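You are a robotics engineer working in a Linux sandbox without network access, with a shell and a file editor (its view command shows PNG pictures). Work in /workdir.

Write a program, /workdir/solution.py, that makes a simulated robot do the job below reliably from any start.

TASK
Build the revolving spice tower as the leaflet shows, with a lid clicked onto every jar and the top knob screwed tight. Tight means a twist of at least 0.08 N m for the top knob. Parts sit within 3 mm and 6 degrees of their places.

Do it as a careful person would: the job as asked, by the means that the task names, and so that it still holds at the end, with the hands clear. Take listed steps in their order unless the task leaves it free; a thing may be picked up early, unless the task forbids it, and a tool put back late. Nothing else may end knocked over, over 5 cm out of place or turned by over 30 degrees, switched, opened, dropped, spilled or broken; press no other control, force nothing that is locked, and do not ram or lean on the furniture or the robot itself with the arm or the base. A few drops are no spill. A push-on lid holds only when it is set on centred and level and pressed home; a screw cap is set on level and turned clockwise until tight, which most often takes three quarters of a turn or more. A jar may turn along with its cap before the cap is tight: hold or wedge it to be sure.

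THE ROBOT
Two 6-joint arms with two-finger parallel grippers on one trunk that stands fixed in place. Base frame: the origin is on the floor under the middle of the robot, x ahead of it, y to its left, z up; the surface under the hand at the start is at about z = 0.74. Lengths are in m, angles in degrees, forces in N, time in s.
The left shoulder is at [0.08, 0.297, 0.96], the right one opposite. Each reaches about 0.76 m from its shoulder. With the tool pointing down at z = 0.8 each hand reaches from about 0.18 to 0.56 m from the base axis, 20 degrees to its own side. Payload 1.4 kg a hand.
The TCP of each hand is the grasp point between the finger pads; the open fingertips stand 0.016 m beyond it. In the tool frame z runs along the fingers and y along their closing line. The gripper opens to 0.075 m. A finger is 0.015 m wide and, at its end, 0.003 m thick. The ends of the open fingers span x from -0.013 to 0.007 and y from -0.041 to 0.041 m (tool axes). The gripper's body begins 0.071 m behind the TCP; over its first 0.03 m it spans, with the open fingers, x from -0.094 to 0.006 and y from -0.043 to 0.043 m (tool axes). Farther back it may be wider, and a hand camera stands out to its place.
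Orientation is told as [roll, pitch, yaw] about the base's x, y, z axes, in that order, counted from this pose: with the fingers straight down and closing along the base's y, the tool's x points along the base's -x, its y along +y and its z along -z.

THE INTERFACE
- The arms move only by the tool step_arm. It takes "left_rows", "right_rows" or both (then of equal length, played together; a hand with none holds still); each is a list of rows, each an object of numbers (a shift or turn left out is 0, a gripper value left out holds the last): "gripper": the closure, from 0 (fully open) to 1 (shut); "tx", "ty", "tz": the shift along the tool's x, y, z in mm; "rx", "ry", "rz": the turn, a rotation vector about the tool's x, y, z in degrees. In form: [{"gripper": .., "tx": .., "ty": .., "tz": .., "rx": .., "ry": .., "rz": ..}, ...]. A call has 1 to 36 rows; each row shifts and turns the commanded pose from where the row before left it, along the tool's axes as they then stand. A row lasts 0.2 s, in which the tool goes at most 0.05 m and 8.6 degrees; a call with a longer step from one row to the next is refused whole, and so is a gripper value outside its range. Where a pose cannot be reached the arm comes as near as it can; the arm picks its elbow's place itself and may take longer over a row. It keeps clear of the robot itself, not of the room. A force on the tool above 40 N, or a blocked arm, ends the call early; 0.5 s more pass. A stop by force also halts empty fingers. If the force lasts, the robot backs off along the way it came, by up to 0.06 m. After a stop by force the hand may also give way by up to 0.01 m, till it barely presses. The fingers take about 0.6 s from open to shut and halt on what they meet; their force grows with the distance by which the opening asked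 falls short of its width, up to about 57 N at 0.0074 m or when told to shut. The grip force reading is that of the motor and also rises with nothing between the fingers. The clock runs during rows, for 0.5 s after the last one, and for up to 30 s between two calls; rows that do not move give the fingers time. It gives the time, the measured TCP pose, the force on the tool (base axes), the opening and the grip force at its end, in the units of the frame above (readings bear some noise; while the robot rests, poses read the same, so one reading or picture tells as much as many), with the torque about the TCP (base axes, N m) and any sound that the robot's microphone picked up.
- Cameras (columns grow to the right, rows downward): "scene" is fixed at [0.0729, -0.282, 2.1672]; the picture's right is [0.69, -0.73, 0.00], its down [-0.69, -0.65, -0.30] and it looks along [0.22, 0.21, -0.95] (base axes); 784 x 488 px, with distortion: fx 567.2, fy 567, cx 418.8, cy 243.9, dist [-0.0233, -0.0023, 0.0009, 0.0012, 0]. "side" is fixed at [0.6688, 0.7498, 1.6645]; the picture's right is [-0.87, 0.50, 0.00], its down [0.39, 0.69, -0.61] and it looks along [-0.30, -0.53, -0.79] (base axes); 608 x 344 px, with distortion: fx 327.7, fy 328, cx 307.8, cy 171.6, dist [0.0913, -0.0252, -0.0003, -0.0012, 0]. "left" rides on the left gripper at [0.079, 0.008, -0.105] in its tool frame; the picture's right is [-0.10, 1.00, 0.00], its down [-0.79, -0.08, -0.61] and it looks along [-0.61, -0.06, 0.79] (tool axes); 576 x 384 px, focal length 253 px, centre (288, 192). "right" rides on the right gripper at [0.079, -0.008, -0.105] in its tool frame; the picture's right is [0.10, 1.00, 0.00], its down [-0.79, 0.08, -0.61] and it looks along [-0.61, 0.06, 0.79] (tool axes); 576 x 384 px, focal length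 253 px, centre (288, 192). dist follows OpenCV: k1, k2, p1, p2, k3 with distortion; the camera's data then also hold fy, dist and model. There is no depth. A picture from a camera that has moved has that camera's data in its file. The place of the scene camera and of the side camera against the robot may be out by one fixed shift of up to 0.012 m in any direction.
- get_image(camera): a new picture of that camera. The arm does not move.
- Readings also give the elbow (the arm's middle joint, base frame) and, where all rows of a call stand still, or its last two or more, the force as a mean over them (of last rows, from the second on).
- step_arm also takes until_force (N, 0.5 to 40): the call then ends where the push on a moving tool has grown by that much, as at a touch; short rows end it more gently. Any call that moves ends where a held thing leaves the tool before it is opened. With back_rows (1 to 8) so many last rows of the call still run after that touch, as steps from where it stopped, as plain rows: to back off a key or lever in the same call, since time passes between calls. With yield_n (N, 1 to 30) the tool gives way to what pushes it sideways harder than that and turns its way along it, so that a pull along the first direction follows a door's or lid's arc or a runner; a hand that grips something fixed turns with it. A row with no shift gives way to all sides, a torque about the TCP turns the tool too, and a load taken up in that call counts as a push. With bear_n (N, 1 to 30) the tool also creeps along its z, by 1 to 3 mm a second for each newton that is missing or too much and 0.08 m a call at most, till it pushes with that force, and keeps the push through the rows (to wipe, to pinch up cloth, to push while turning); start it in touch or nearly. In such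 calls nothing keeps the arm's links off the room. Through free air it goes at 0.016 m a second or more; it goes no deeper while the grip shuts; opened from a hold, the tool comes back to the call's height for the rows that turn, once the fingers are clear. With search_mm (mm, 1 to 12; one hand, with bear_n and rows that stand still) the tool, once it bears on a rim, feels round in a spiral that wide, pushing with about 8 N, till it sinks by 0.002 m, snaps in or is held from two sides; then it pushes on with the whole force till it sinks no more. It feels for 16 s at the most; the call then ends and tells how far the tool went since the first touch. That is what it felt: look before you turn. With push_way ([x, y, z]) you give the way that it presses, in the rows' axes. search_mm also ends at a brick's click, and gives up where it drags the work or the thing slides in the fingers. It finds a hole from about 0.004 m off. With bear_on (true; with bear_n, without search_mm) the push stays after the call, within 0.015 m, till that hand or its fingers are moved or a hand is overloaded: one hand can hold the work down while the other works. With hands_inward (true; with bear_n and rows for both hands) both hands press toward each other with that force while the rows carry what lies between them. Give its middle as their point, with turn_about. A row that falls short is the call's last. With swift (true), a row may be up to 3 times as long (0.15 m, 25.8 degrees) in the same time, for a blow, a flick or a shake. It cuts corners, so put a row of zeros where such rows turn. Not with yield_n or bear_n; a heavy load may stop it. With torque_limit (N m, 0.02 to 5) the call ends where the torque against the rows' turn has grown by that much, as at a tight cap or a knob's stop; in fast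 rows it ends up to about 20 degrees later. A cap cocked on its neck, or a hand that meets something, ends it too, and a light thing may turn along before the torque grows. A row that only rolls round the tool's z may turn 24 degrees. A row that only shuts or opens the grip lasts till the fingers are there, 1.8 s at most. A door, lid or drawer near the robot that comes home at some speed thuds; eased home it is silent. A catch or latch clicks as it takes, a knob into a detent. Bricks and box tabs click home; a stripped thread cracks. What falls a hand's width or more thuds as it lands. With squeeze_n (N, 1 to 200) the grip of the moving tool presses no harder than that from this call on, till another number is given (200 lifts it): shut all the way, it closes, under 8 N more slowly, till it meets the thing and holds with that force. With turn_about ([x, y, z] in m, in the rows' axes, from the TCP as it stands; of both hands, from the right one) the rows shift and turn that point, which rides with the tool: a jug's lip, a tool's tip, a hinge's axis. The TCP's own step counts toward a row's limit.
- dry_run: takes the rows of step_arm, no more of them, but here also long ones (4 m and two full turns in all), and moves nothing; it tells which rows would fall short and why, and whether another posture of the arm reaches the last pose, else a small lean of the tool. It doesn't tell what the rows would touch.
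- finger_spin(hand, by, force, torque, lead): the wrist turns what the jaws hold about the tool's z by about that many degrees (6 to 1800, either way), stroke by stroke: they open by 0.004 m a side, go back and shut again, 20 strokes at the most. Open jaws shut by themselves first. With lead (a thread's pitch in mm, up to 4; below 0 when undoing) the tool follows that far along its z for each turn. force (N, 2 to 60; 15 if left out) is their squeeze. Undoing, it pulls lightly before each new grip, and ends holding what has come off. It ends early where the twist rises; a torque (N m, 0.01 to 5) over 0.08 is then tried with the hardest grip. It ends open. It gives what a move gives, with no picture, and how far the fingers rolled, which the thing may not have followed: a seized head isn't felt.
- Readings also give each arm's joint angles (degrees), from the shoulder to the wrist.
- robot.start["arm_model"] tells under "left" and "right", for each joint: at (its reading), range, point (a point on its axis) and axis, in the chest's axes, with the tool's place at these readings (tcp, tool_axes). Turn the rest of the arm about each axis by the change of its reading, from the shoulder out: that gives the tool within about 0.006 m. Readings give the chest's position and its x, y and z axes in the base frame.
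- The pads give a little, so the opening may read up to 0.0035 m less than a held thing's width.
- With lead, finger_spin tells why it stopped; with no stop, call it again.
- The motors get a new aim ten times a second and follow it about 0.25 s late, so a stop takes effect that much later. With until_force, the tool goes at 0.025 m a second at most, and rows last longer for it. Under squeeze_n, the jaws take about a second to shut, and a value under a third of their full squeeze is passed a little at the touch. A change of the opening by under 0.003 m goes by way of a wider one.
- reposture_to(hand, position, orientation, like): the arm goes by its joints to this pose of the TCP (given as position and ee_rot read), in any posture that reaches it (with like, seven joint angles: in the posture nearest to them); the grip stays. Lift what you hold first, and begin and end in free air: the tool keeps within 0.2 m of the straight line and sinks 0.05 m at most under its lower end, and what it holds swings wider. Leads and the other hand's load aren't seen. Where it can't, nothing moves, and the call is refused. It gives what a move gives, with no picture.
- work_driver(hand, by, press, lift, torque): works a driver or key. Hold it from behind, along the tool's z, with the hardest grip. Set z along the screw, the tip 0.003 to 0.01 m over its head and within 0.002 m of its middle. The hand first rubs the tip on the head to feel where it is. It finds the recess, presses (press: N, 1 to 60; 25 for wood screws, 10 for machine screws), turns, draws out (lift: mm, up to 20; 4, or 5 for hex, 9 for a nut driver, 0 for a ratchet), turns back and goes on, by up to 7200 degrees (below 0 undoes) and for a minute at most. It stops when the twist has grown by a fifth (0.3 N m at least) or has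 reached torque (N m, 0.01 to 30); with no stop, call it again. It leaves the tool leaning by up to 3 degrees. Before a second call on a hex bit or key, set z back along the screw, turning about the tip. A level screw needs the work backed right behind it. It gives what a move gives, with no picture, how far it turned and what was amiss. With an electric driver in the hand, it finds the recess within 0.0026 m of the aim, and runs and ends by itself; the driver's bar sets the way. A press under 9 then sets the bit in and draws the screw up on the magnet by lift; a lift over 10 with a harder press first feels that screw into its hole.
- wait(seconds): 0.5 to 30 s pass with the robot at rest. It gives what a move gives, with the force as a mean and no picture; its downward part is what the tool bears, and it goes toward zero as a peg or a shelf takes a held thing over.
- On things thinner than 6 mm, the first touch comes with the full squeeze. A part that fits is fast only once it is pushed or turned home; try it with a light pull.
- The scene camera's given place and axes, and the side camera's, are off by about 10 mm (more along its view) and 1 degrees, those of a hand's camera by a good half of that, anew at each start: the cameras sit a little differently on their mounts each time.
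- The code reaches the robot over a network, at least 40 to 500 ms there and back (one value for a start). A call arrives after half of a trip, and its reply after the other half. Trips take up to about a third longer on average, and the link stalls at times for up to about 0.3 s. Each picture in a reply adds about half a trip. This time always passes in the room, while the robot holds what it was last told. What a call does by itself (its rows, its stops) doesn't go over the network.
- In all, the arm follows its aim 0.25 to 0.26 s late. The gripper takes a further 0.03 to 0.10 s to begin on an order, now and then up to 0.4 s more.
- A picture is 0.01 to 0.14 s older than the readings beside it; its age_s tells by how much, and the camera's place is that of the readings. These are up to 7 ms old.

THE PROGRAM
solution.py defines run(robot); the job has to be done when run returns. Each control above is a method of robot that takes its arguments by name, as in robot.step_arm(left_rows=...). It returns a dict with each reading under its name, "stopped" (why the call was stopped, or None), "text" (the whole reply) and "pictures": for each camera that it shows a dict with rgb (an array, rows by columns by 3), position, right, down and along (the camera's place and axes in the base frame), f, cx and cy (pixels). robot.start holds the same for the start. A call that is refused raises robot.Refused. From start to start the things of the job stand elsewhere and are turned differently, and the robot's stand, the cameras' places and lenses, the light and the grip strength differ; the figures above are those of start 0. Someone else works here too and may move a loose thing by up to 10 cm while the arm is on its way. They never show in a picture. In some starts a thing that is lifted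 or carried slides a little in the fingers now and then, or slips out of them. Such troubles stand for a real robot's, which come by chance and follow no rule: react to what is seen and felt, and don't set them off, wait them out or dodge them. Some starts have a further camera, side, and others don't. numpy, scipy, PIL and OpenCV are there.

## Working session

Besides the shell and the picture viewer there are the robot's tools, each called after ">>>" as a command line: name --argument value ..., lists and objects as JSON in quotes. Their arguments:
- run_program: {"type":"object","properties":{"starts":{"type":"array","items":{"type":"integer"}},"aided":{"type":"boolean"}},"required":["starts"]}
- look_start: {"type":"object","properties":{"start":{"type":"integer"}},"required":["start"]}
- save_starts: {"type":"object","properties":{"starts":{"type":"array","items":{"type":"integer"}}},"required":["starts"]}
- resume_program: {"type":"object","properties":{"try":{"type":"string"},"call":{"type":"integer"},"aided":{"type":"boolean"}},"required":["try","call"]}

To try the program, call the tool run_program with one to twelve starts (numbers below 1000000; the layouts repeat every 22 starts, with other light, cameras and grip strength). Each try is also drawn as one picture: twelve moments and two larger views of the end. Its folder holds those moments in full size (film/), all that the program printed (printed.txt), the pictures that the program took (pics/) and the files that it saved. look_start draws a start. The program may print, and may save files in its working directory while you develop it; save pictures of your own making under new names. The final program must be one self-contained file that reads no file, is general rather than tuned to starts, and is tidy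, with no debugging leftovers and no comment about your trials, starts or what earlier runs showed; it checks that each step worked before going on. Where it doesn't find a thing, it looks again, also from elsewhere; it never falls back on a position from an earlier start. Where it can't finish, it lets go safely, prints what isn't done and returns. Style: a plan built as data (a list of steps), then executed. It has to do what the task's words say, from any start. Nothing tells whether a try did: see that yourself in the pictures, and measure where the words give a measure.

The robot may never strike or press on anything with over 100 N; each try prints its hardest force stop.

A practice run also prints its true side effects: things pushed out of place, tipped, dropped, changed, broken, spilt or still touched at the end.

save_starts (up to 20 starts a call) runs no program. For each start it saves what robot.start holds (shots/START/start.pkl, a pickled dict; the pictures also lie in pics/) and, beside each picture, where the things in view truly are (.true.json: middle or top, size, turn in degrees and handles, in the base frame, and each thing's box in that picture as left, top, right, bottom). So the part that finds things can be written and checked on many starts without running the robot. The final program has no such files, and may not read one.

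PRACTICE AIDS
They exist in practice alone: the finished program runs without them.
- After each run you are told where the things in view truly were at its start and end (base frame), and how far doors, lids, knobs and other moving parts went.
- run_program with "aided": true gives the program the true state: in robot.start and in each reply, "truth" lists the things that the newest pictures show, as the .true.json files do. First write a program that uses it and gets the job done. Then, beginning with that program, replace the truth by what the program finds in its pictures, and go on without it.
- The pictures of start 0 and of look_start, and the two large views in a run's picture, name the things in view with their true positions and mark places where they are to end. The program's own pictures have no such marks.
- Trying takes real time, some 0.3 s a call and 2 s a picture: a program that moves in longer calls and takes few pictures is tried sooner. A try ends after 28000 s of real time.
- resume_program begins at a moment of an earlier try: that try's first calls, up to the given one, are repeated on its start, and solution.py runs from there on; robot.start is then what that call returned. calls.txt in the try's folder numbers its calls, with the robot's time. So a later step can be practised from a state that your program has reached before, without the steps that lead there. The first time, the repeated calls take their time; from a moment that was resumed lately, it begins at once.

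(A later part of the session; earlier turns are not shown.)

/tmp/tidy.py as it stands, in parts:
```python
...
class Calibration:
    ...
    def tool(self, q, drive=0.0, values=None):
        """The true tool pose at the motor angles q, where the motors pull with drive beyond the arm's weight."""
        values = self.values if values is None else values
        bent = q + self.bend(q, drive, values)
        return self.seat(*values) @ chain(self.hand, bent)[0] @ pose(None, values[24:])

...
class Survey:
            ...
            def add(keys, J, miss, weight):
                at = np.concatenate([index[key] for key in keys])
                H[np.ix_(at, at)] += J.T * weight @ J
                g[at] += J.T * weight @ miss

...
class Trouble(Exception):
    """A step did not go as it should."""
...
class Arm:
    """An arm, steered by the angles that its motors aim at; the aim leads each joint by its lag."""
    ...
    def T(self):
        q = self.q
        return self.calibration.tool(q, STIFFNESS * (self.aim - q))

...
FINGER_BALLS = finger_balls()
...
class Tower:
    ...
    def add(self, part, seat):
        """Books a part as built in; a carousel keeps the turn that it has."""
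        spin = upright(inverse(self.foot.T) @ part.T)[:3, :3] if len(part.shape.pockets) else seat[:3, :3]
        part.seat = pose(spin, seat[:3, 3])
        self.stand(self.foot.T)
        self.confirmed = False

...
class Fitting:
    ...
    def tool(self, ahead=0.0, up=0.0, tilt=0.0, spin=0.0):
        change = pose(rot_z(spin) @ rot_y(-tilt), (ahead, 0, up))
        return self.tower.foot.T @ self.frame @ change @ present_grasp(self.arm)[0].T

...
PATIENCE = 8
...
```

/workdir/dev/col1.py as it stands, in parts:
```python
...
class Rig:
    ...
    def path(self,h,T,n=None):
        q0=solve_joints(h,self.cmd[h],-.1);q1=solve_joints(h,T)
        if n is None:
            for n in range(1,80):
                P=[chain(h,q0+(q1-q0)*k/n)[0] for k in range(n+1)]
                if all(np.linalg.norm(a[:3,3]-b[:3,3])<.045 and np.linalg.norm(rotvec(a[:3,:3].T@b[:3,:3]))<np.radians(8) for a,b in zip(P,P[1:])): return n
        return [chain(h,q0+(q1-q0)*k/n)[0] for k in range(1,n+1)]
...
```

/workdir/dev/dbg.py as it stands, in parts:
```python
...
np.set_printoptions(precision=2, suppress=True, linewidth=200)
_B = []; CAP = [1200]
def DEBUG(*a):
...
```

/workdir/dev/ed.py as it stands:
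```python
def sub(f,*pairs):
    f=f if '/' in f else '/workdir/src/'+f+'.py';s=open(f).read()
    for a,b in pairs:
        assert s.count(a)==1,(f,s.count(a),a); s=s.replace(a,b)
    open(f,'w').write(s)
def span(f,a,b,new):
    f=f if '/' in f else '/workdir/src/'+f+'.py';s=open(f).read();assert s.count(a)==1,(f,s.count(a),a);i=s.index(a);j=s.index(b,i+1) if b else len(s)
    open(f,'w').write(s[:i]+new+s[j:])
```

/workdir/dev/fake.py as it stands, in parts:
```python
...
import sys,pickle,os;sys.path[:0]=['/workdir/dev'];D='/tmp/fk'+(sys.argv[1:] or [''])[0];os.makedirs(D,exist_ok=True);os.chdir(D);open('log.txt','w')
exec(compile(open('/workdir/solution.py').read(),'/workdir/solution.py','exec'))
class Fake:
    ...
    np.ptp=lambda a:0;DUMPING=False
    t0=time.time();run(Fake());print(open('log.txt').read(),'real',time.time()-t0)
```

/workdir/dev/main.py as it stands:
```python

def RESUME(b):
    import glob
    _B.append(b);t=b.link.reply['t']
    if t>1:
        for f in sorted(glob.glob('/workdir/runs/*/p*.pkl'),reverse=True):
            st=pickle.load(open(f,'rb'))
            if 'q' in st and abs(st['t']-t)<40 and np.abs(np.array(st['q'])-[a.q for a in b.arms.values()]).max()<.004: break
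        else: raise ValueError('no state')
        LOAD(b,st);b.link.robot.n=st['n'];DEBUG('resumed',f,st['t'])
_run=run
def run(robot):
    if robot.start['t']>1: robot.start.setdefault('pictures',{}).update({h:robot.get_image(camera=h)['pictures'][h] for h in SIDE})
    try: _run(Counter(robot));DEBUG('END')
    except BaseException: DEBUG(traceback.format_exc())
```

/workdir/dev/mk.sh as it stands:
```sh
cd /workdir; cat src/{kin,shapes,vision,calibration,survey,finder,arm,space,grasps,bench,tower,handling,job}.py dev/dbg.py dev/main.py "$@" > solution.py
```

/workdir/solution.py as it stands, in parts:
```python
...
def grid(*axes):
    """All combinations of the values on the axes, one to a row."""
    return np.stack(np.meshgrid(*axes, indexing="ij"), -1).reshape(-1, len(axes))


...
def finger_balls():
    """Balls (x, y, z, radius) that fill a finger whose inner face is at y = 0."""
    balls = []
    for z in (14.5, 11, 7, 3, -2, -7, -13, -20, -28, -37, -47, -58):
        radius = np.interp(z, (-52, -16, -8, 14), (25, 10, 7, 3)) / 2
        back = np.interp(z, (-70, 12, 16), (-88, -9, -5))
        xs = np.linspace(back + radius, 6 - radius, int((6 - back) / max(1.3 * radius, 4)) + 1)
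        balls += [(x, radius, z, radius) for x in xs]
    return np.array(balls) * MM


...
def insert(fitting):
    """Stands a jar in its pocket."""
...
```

View /tmp/m.png

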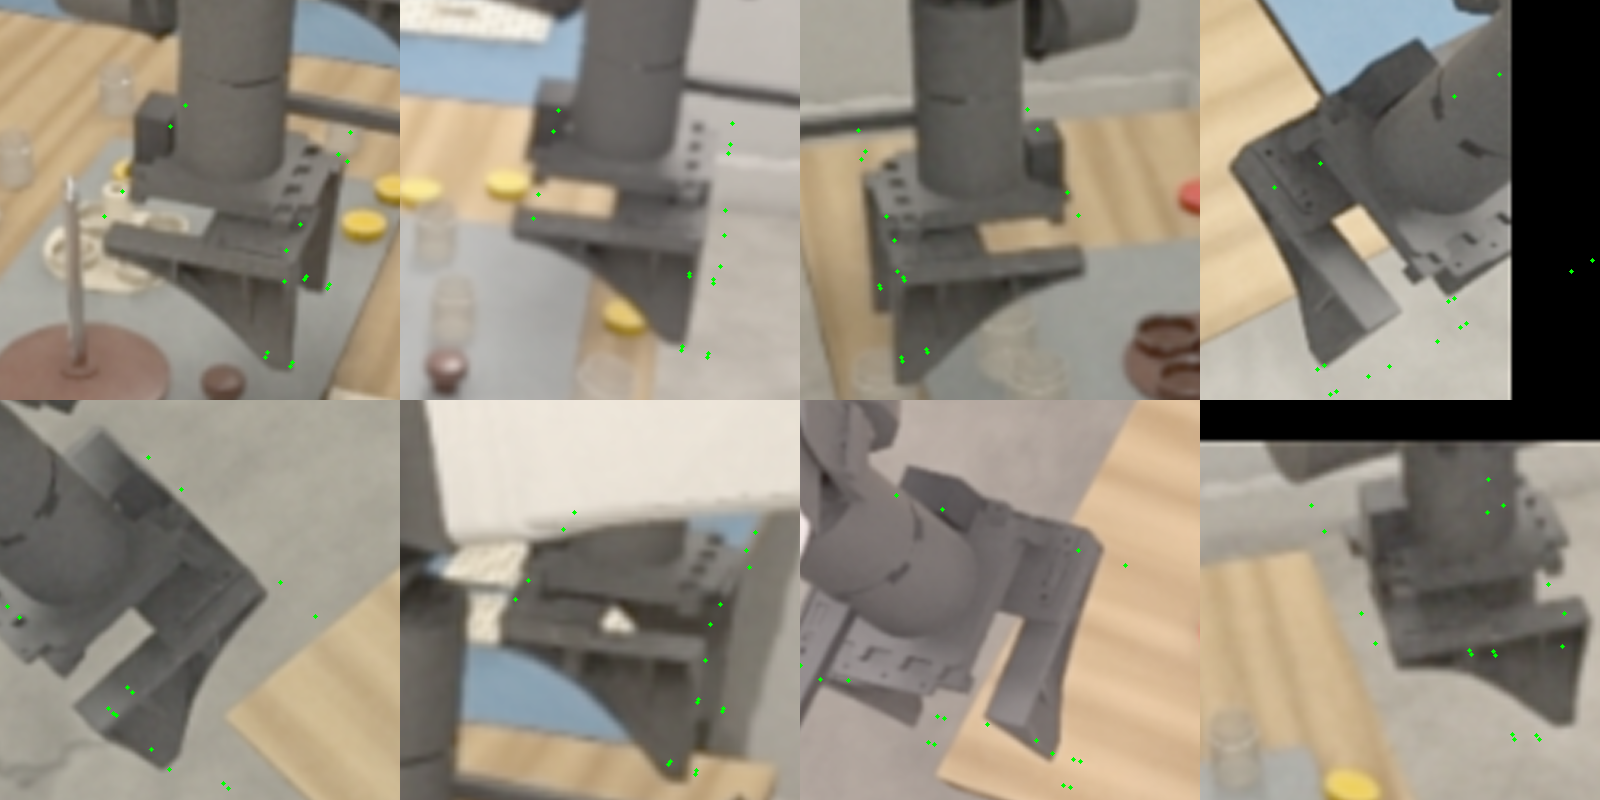

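```bash
cd /workdir && nproc && cp solution.py /tmp/sol_before.py && python3 - <<'E'
import sys; sys.path.insert(0,'dev')
from ed import *
sub('space',('''    """Balls (x, y, z, radius) that fill a finger whose inner face is at y = 0."""
    balls = []
''','''    """Balls (x, y, z, radius) that fill a finger whose inner face is at y = 0, and the bar at its root."""
    balls = list(grid([-88, -77], [6, 19], [-58], [7]))
'''))
E
sed -i 's/CAP = \[1200\]/CAP = [2700]/' dev/dbg.py; sed -i 's/CAP = \[1200\]/CAP = [2700]/' /tmp/sol_before.py; bash dev/mk.sh
python3 - <<'E'
import glob,os
best={}
for d in sorted(glob.glob('/workdir/runs/0[2-4]*_start*')):
    if os.path.exists(d+'/p01.pkl') and int(d.split('/')[-1][:3])>=22: best[int(d.split('start')[1])%22]=d.split('/')[-1]
print(len(best),sorted(best.items())); open('/tmp/states','w').write('\n'.join(best[k] for k in sorted(best))+'\n')
E
sed "s#/workdir/solution.py#/tmp/sol_before.py#g; s#/tmp/fk#/tmp/fb#" dev/fake.py > /tmp/fake_b.py
export OMP_NUM_THREADS=1 OPENBLAS_NUM_THREADS=1; time (cat /tmp/states | timeout 400 xargs -P $(nproc) -I{} sh -c 'python3 dev/fake.py {} p01 > /tmp/out_{}.txt 2>&1'); for s in $(cat /tmp/states); do echo "$s: $(head -2 /tmp/out_$s.txt | cut -c1-70 | tr '\n' ' ') troubles $(grep -c TROUBLE /tmp/out_$s.txt) hemmed $(grep -c hemmed /tmp/out_$s.txt)"; done
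```

```text
2
22 [(0, '027_start176'), (1, '040_start265'), (2, '029_start178'), (3, '040_start267'), (4, '027_start180'), (5, '029_start181'), (6, '027_start182'), (7, '030_start205'), (8, '029_start184'), (9, '030_start185'), (10, '030_start186'), (11, '031_start209'), (12, '030_start188'), (13, '027_start189'), (14, '027_start190'), (15, '030_start191'), (16, '031_start192'), (17, '031_start193'), (18, '027_start172'), (19, '031_start173'), (20, '031_start174'), (21, '040_start263')]
027_start176: The spice tower is built. 0 === saved p01_ call 0  troubles 9 hemmed 0
040_start265: The spice tower is built. 0 === saved p01 call 0  troubles 9 hemmed 0
029_start178: The spice tower is built. 0 === saved p01_ call 0  troubles 9 hemmed 0
040_start267: The spice tower is built. 0 === saved p01 call 0  troubles 9 hemmed 0
027_start180: Stopped: a yellow lid is not to be seen. Not done: click the yellow lids on; screw the top knob tight.  troubles 17 hemmed 0
029_start181: The spice tower is built. 0 === saved p01_ call 0  troubles 9 hemmed 0
027_start182: The spice tower is built. 0 === saved p01_ call 0  troubles 9 hemmed 0
030_start205:  troubles 0 hemmed 0
029_start184:  troubles  hemmed 
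030_start185:  troubles  hemmed 
030_start186:  troubles  hemmed 
031_start209:  troubles  hemmed 
030_start188:  troubles  hemmed 
027_start189:  troubles  hemmed 
027_start190:  troubles  hemmed 
030_start191:  troubles  hemmed 
031_start192:  troubles  hemmed 
031_start193:  troubles  hemmed 
027_start172:  troubles  hemmed 
031_start173:  troubles  hemmed 
031_start174:  troubles  hemmed 
040_start263:  troubles  hemmed 
real	6m40.005s
user	6m25.627s
sys	0m5.101s
head: cannot open '/tmp/out_029_start184.txt' for reading: No such file or directory
grep: /tmp/out_029_start184.txt: No such file or directory
grep: /tmp/out_029_start184.txt: No such file or directory
head: cannot open '/tmp/out_030_start185.txt' for reading: No such file or directory
grep: /tmp/out_030_start185.txt: No such file or directory
grep: /tmp/out_030_start185.txt: No such file or directory
head: cannot open '/tmp/out_030_start186.txt' for reading: No such file or directory
grep: /tmp/out_030_start186.txt: No such file or directory
grep: /tmp/out_030_start186.txt: No such file or directory
head: cannot open '/tmp/out_031_start209.txt' for reading: No such file or directory
grep: /tmp/out_031_start209.txt: No such file or directory
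grep: /tmp/out_031_start209.txt: No such file or directory
head: cannot open '/tmp/out_030_start188.txt' for reading: No such file or directory
grep: /tmp/out_030_start188.txt: No such file or directory
grep: /tmp/out_030_start188.txt: No such file or directory
head: cannot open '/tmp/out_027_start189.txt' for reading: No such file or directory
grep: /tmp/out_027_start189.txt: No such file or directory
grep: /tmp/out_027_start189.txt: No such file or directory
head: cannot open '/tmp/out_027_start190.txt' for reading: No such file or directory
grep: /tmp/out_027_start190.txt: No such file or directory
grep: /tmp/out_027_start190.txt: No such file or directory
head: cannot open '/tmp/out_030_start191.txt' for reading: No such file or directory
grep: /tmp/out_030_start191.txt: No such file or directory
grep: /tmp/out_030_start191.txt: No such file or directory
head: cannot open '/tmp/out_031_start192.txt' for reading: No such file or directory
grep: /tmp/out_031_start192.txt: No such file or directory
grep: /tmp/out_031_start192.txt: No such file or directory
head: cannot open '/tmp/out_031_start193.txt' for reading: No such file or directory
grep: /tmp/out_031_start193.txt: No such file or directory
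grep: /tmp/out_031_start193.txt: No such file or directory
head: cannot open '/tmp/out_027_start172.txt' for reading: No such file or directory
grep: /tmp/out_027_start172.txt: No such file or directory
grep: /tmp/out_027_start172.txt: No such file or directory
head: cannot open '/tmp/out_031_start173.txt' for reading: No such file or directory
grep: /tmp/out_031_start173.txt: No such file or directory
grep: /tmp/out_031_start173.txt: No such file or directory
head: cannot open '/tmp/out_031_start174.txt' for reading: No such file or directory
grep: /tmp/out_031_start174.txt: No such file or directory
grep: /tmp/out_031_start174.txt: No such file or directory
head: cannot open '/tmp/out_040_start263.txt' for reading: No such file or directory
grep: /tmp/out_040_start263.txt: No such file or directory
grep: /tmp/out_040_start263.txt: No such file or directory
```

```bash
cd /workdir && grep -h TROUBLE /tmp/out_0*.txt | cut -d' ' -f2- | sort | uniq -c; grep -h "touch\|FORGET" /tmp/out_027_start180.txt | cut -c1-120; for s in 040_start267 029_start181; do echo == $s; paste <(grep " plan" /tmp/out_$s.txt | sed 's/^[0-9]* plan //; s/\] \[[^]]*\]/]/' | awk '!s[$1$2$3$4$5]++' | cut -c1-80 | sort) <(grep " plan" runs/$s/log.txt | sed 's/^[0-9]* plan //; s/\] \[[^]]*\]/]/' | awk '!s[$1$2$3$4$5]++' | cut -c1-80| sort); done
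```

```text
      9 TROUBLE a yellow lid is not to be seen ['fetch', 'lay_ready']
     28 TROUBLE in fit Trouble: the large jar does not go into its place
     28 TROUBLE in fit Trouble: the small jar does not go into its place
      6 TROUBLE in fit Trouble: the top knob does not go into its place
1093 touch yellow lid right [ -7.  85.  38. -10.  84. -49.] [29.34  4.16  2.72] 64.0 [-62.79  16.82   0.  ]
1111 FORGET yellow lid [ 0.77 -0.41  0.74]
== 040_start267
large carousel [0.48 0.23 0.75] 3.102 [('left', 36, 36, 36)]	large carousel [0.45 0.23 0.75] 3.119 [('left', 36, 36, 36)]
large jar [0.21 0.06 0.74] 5.813 [('right', 52, 52, 52)]	large carousel [0.48 0.23 0.75] 3.102 [('left', 36, 36, 36)]
large jar [0.23 0.2  0.74] 5.019 [('right', 40, 40, 40)]	large jar [0.21 0.06 0.74] 5.8 [('right', 48, 48, 48)]
large jar [0.25 0.29 0.74] 6.26 [('right', 52, 43, 52)]	large jar [0.23 0.2  0.74] 5.019 [('right', 40, 40, 40)]
large jar [0.34 0.21 0.75] 2.819 [('right', 40, 40, 40)]	large jar [0.25 0.29 0.74] 5.885 [('right', 52, 43, 52)]
red lid [0.22 0.38 0.74] 5.692 [('left', -28, -28, -28), ('right', 44, 44, 44)]	large jar [0.34 0.21 0.75] 2.809 [('right', 40, 40, 40)]
red lid [0.32 0.26 0.75] 2.992 [('right', 44, 44, 44)]	red lid [0.22 0.38 0.74] 6.623 [('left', -28, -28, -28), ('right', 44, 44, 44)]
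red lid [0.46 0.5  0.74] 3.847 [('left', 40, 40, 40)]	red lid [0.32 0.26 0.75] 3.925 [('right', 48, 48, 48)]
red lid [0.5  0.37 0.75] 2.841 [('left', 40, 40, 40)]	red lid [0.46 0.5  0.74] 3.857 [('left', 40, 40, 41)]
red lid [0.64 0.32 0.74] 3.846 [('left', 40, 40, 40)]	red lid [0.5  0.37 0.75] 3.778 [('left', 40, 40, 40)]
small carousel [ 0.48 -0.15  0.75] 2.749 [('right', 36, 36, 36)]	red lid [0.64 0.32 0.74] 3.854 [('left', 40, 40, 41)]
small jar [ 0.23 -0.08  0.74] 4.674 [('right', 20, 20, 20)]	small carousel [ 0.48 -0.15  0.75] 2.753 [('right', 36, 36, 36)]
small jar [ 0.31 -0.4   0.74] 3.811 [('right', 16, 16, 16)]	small jar [ 0.23 -0.08  0.74] 4.674 [('right', 20, 20, 20)]
small jar [ 0.5  -0.27  0.75] 2.718 [('right', 16, 16, 16)]	small jar [ 0.31 -0.4   0.74] 3.814 [('right', 16, 16, 16)]
small jar [0.32 0.08 0.75] 2.839 [('left', 36, 36, 36)]	small jar [ 0.5  -0.27  0.75] 2.738 [('right', 16, 16, 16)]
spacer tube [ 0.23 -0.14  0.74] 4.601 [('left', 44, 44, 44)]	small jar [0.32 0.08 0.75] 2.761 [('left', 24, 24, 24)]
top knob [0.22 0.13 0.74] 4.034 [('right', 32, 32, 32)]	spacer tube [ 0.23 -0.14  0.74] 4.525 [('left', 44, 44, 44)]
yellow lid [ 0.25 -0.32  0.75] 6.602 [('right', -28, -13, -28), ('left', 28, 28,	yellow lid [ 0.35 -0.16  0.75] 2.74 [('left', 24, 24, 24)]
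yellow lid [ 0.32 -0.16  0.75] 3.747 [('left', 28, 28, 28)]	yellow lid [ 0.43 -0.26  0.75] 2.756 [('right', 36, 36, 36)]
yellow lid [ 0.35 -0.16  0.75] 2.776 [('left', 24, 24, 24)]	
yellow lid [ 0.43 -0.26  0.75] 2.742 [('right', 36, 36, 36)]	
yellow lid [ 0.7  -0.26  0.74] 4.49 [('right', 52, 52, 52)]	
== 029_start181
large carousel [0.58 0.17 0.75] 4.048 [('right', 60, 60, 60)]	large carousel [0.58 0.17 0.75] 4.048 [('right', 60, 60, 60)]
large jar [ 0.34 -0.09  0.75] 4.227 [('left', 36, 48, 36)]	large jar [ 0.34 -0.09  0.75] 4.227 [('left', 36, 48, 36)]
large jar [0.42 0.02 0.75] 3.749 [('left', 40, 40, 40)]	large jar [0.42 0.02 0.75] 3.063 [('right', 36, 36, 36)]
large jar [0.46 0.19 0.75] 2.906 [('right', 40, 40, 40)]	large jar [0.46 0.19 0.75] 2.769 [('left', 40, 40, 40)]
large jar [0.56 0.34 0.75] 3.752 [('left', 40, 40, 40)]	large jar [0.56 0.34 0.75] 3.752 [('left', 40, 40, 40)]
red lid [0.32 0.26 0.74] 3.878 [('right', 40, 40, 40)]	red lid [0.32 0.26 0.74] 2.934 [('right', 40, 40, 40)]
red lid [0.49 0.29 0.75] 3.864 [('left', 44, 44, 44)]	red lid [0.49 0.29 0.75] 3.863 [('left', 44, 44, 44)]
red lid [0.52 0.43 0.74] 2.795 [('left', 44, 44, 44)]	red lid [0.52 0.43 0.74] 2.839 [('left', 44, 44, 44)]
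red lid [0.66 0.32 0.75] 3.869 [('left', 44, 44, 44)]	red lid [0.66 0.32 0.75] 3.899 [('left', 44, 44, 45)]
small carousel [ 0.58 -0.2   0.75] 2.796 [('right', 44, 44, 44)]	small carousel [ 0.58 -0.2   0.75] 2.793 [('right', 44, 44, 44)]
small jar [ 0.46 -0.2   0.75] 2.857 [('right', 24, 24, 24)]	small jar [ 0.46 -0.2   0.75] 2.839 [('right', 24, 24, 24)]
small jar [ 0.49 -0.32  0.75] 3.684 [('right', 24, 24, 24)]	small jar [ 0.49 -0.32  0.75] 3.684 [('right', 24, 24, 24)]
small jar [ 0.77 -0.27  0.74] 4.355 [('right', 52, 52, 52)]	small jar [ 0.77 -0.27  0.74] 4.355 [('right', 52, 52, 52)]
small jar [0.36 0.04 0.75] 2.755 [('left', 32, 32, 32)]	small jar [0.36 0.04 0.75] 2.77 [('left', 32, 32, 32)]
spacer tube [0.31 0.   0.74] 3.427 [('left', 52, 52, 52)]	spacer tube [0.31 0.   0.74] 3.582 [('right', 44, 44, 44)]
top knob [ 0.45 -0.12  0.75] 2.804 [('right', 40, 40, 40)]	top knob [ 0.45 -0.12  0.75] 2.8 [('right', 40, 40, 40)]
yellow lid [ 0.33 -0.25  0.74] 3.926 [('left', 52, 52, 52)]	yellow lid [ 0.33 -0.25  0.74] 2.982 [('left', 48, 48, 48)]
yellow lid [ 0.45 -0.46  0.74] 3.859 [('right', 44, 44, 44)]	yellow lid [ 0.45 -0.46  0.74] 3.861 [('right', 40, 40, 40)]
yellow lid [ 0.52 -0.43  0.74] 2.797 [('right', 44, 44, 44)]	yellow lid [ 0.52 -0.43  0.74] 2.843 [('right', 44, 44, 44)]
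yellow lid [ 0.56 -0.33  0.75] 3.862 [('right', 44, 44, 44)]	yellow lid [ 0.56 -0.33  0.75] 3.871 [('right', 40, 40, 41)]
```

```bash
cd /workdir && python3 - <<'E'
s=open('dev/fake.py').read().replace("/tmp/fk","/tmp/fi").replace("    t0=time.time()","""    _d=Arm.descend;seen=set();PATIENCE=20
    def descend(a,T,*k):
        _d(a,T,*k);c=sys._getframe(1).f_code.co_name;key=(c,*np.round(T[:2,3]*12))
        if c in('pick','put_down','touch') and key not in seen: seen.add(key);a.mishaps.append(T);raise Trouble('INJECTED '+c)
    Arm.descend=descend;_f=Arm.follow
    def follow(a,*p,**k):
        _f(a,*p,**k);c=sys._getframe(1).f_code.co_name
        if c in('revolve','twist') and c not in seen: seen.add(c);raise Trouble('INJECTED '+c)
    Arm.follow=follow
    t0=time.time()""")
open('dev/fake_inject.py','w').write(s)
E
export OMP_NUM_THREADS=1 OPENBLAS_NUM_THREADS=1; (timeout 150 python3 dev/fake_inject.py 040_start267 p09 > /tmp/i1.txt 2>&1 & timeout 150 python3 dev/fake_inject.py 040_start263 p09 > /tmp/i2.txt 2>&1; wait); for f in /tmp/i1.txt /tmp/i2.txt; do head -2 $f; grep "INJECTED\|hemmed\|free way\|real" $f | cut -c1-60 | tr '\n' ';'; echo; done; python3 dev/tidy.py; cp solution.py old/solution_tidy041.py; cp -r src old/src041; diff old/solution_tidy039.py solution.py
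```

```text
The spice tower is built.
0 === saved p09 call 0
8 TROUBLE INJECTED pick ['fetch', 'lay_ready', 'pick', 'desc;22 TROUBLE INJECTED put_down ['fetch', 'lay_ready', 'put_dow;27 TROUBLE INJECTED put_down ['put_aside', 'put_down', 'desc;76 TROUBLE INJECTED pick ['fetch', 'pick', 'descend'];76 hemmed in 0.009;143 TROUBLE INJECTED pick ['fetch', 'pick', 'descend'];143 hemmed in 0.009;214 TROUBLE INJECTED pick ['fetch', 'pick', 'descend'];214 hemmed in 0.009;225 TROUBLE INJECTED pick ['fetch', 'pick', 'descend'];225 hemmed in 0.009;375 TROUBLE INJECTED revolve ['fetch', 'revolve', 'follow'];411 TROUBLE INJECTED pick ['fetch', 'pick', 'descend'];411 hemmed in 0.009;503 TROUBLE INJECTED pick ['fetch', 'pick', 'descend'];503 hemmed in 0.009;505 hemmed in 0.009;575 TROUBLE INJECTED pick ['fetch', 'pick', 'descend'];620 TROUBLE INJECTED pick ['fetch', 'pick', 'descend'];681 TROUBLE INJECTED pick ['fetch', 'pick', 'descend'];721 TROUBLE INJECTED pick ['fetch', 'lay_ready', 'pick', 'de;735 TROUBLE INJECTED put_down ['fetch', 'lay_ready', 'put_do;776 TROUBLE INJECTED pick ['fetch', 'pick', 'descend'];809 TROUBLE INJECTED pick ['fetch', 'pick', 'descend'];809 hemmed in 0.009;817 TROUBLE INJECTED pick ['fetch', 'pick', 'descend'];817 hemmed in 0.009;829 TROUBLE there is no free way for the right arm ['__init_;829 TROUBLE there is no free way for the right arm ['__init_;829 TROUBLE there is no free way for the right arm ['__init_;838 TROUBLE INJECTED put_down ['put_aside', 'put_down', 'des;975 TROUBLE INJECTED twist ['tighten', 'twist', 'follow'];975 hemmed in 0.005; real 104.33633351325989;
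The spice tower is built.
0 === saved p09 call 0
16 TROUBLE INJECTED revolve ['fetch', 'revolve', 'follow'];51 TROUBLE INJECTED pick ['fetch', 'pick', 'descend'];93 TROUBLE INJECTED pick ['fetch', 'pick', 'descend'];93 hemmed in 0.009;144 TROUBLE INJECTED pick ['fetch', 'pick', 'descend'];144 hemmed in 0.009;193 TROUBLE INJECTED pick ['fetch', 'pick', 'descend'];193 hemmed in 0.009;201 TROUBLE INJECTED pick ['fetch', 'pick', 'descend'];201 hemmed in 0.009;455 TROUBLE INJECTED pick ['fetch', 'pick', 'descend'];528 TROUBLE INJECTED pick ['fetch', 'pick', 'descend'];535 TROUBLE INJECTED pick ['fetch', 'pick', 'descend'];541 TROUBLE INJECTED pick ['fetch', 'pick', 'descend'];592 TROUBLE INJECTED pick ['fetch', 'pick', 'descend'];736 TROUBLE INJECTED pick ['fetch', 'pick', 'descend'];772 TROUBLE INJECTED pick ['fetch', 'pick', 'descend'];772 hemmed in 0.005;950 TROUBLE INJECTED twist ['tighten', 'twist', 'follow'];950 hemmed in 0.004; real 32.019559144973755;
unused in in_sight view
long lines []
2654 lines
1297a1298,1302
>     def rise(self, T):
>         """Goes slowly up to T or, where that is out of reach, lifts the whole arm a little."""
>         q = self.calibration.joints(T)
>         self.follow(np.linspace(self.q, self.q - (0, 0.04, 0, 0, 0, 0) if q is None else q, 5)[1:])
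> 
1371c1376
< JOINT_MARGIN = math.radians(3)
---
> JOINT_MARGIN, CLEAR = math.radians(3), 0.025
1376,1377c1381,1382
<     """Balls (x, y, z, radius) that fill a finger whose inner face is at y = 0."""
<     balls = []
---
>     """Balls (x, y, z, radius) that fill a finger whose inner face is at y = 0, and the bar at its root."""
>     balls = list(grid([-88, -77], [6, 19], [-58], [7]))
1474,1475c1479,1480
<     def route(self, arm, goal, balls, margin=0.025):
<         """Joint angles through which the arm gets to the goal without touching anything."""
---
>     def route(self, arm, goal, balls):
>         """Joint angles through which the arm gets to the goal without touching anything, or None."""
1477,1478c1482,1483
<         nodes = ends + [q for end in ends for q in retreats(arm.hand, end) if self.clearance(arm, q, balls) > margin]
<         room = [min(margin, self.clearance(arm, q, balls) - 0.003) for q in ends] + [margin] * len(nodes)
---
>         nodes = ends + [q for end in ends for q in retreats(arm.hand, end) if self.clearance(arm, q, balls) > CLEAR]
>         room = [min(CLEAR, self.clearance(arm, q, balls) - 0.003) for q in ends] + [CLEAR] * len(nodes)
1484c1489
<                 raise Trouble(f"there is no free way for the {arm.hand} arm")
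---
>                 return None
1490,1491c1495,1496
<                 needed = np.minimum(margin, np.minimum(room[i] + 0.02 * shares * lengths[i, j],
<                                                        room[j] + 0.02 * (1 - shares) * lengths[i, j]))
---
>                 needed = np.minimum(CLEAR, np.minimum(room[i] + 0.02 * shares * lengths[i, j],
>                                                       room[j] + 0.02 * (1 - shares) * lengths[i, j]))
1693c1698
<             if q is not None and q[2] > math.radians(42) and space.clearance(arm, q, balls) > 0.025:
---
>             if q is not None and q[2] > math.radians(42) and space.clearance(arm, q, balls) > CLEAR:
1749c1754,1757
<         """Takes an arm, with what it holds, to these joint angles; the other one makes way first."""
---
>         """Takes an arm, with what it holds, to these joint angles; the other one makes way first.
> 
>         A hand that is hemmed in is lifted out bit by bit, as it has come down, till there is a free way.
>         """
1752,1753c1760,1767
<         self.out = arm
<         arm.travel((space or self.space(arm.held)).route(arm, q, laden_balls(arm)))
---
>         self.out, space, balls, start = arm, space or self.space(arm.held), laden_balls(arm), arm.T
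>         for lift in np.arange(0.02, 0.2, 0.02):
>             if way := space.route(arm, q, balls):
>                 return arm.travel(way)
>             if space.clearance(arm, arm.q, balls) > CLEAR:
>                 break
>             arm.rise(shifted(start, UP * lift))
>         raise Trouble(f"there is no free way for the {arm.hand} arm")
2519,2524c2533,2540
<         knob.fast = gripped and twist() > TIGHT
<         if gripped and not knob.fast:
<             arm.fingers(0, 4)
<             arm.follow(path[2:], down=1.5)
<         arm.bear()
<         arm.fingers(reach.gap)
---
>         try:
>             knob.fast = gripped and twist() > TIGHT
>             if gripped and not knob.fast:
>                 arm.fingers(0, 4)
>                 arm.follow(path[2:], down=1.5)
>             arm.bear()
>         finally:
>             arm.fingers(reach.gap)
```

```bash
cd /workdir && python3 - <<'E'
import sys; sys.path.insert(0,'dev')
from ed import *
sub('bench',('''        raise Trouble(f"there is no free way''','''        arm.mishaps.append(arm.calibration.tool(q))
        raise Trouble(f"there is no free way'''))
E
python3 dev/tidy.py; python3 -c "exec(open('solution.py').read()); print(FINGER_BALLS.shape)"; cp solution.py old/solution_tidy041.py; cp src/*.py old/src041/
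```

```text
unused in in_sight view
long lines []
2655 lines
(76, 4)
```

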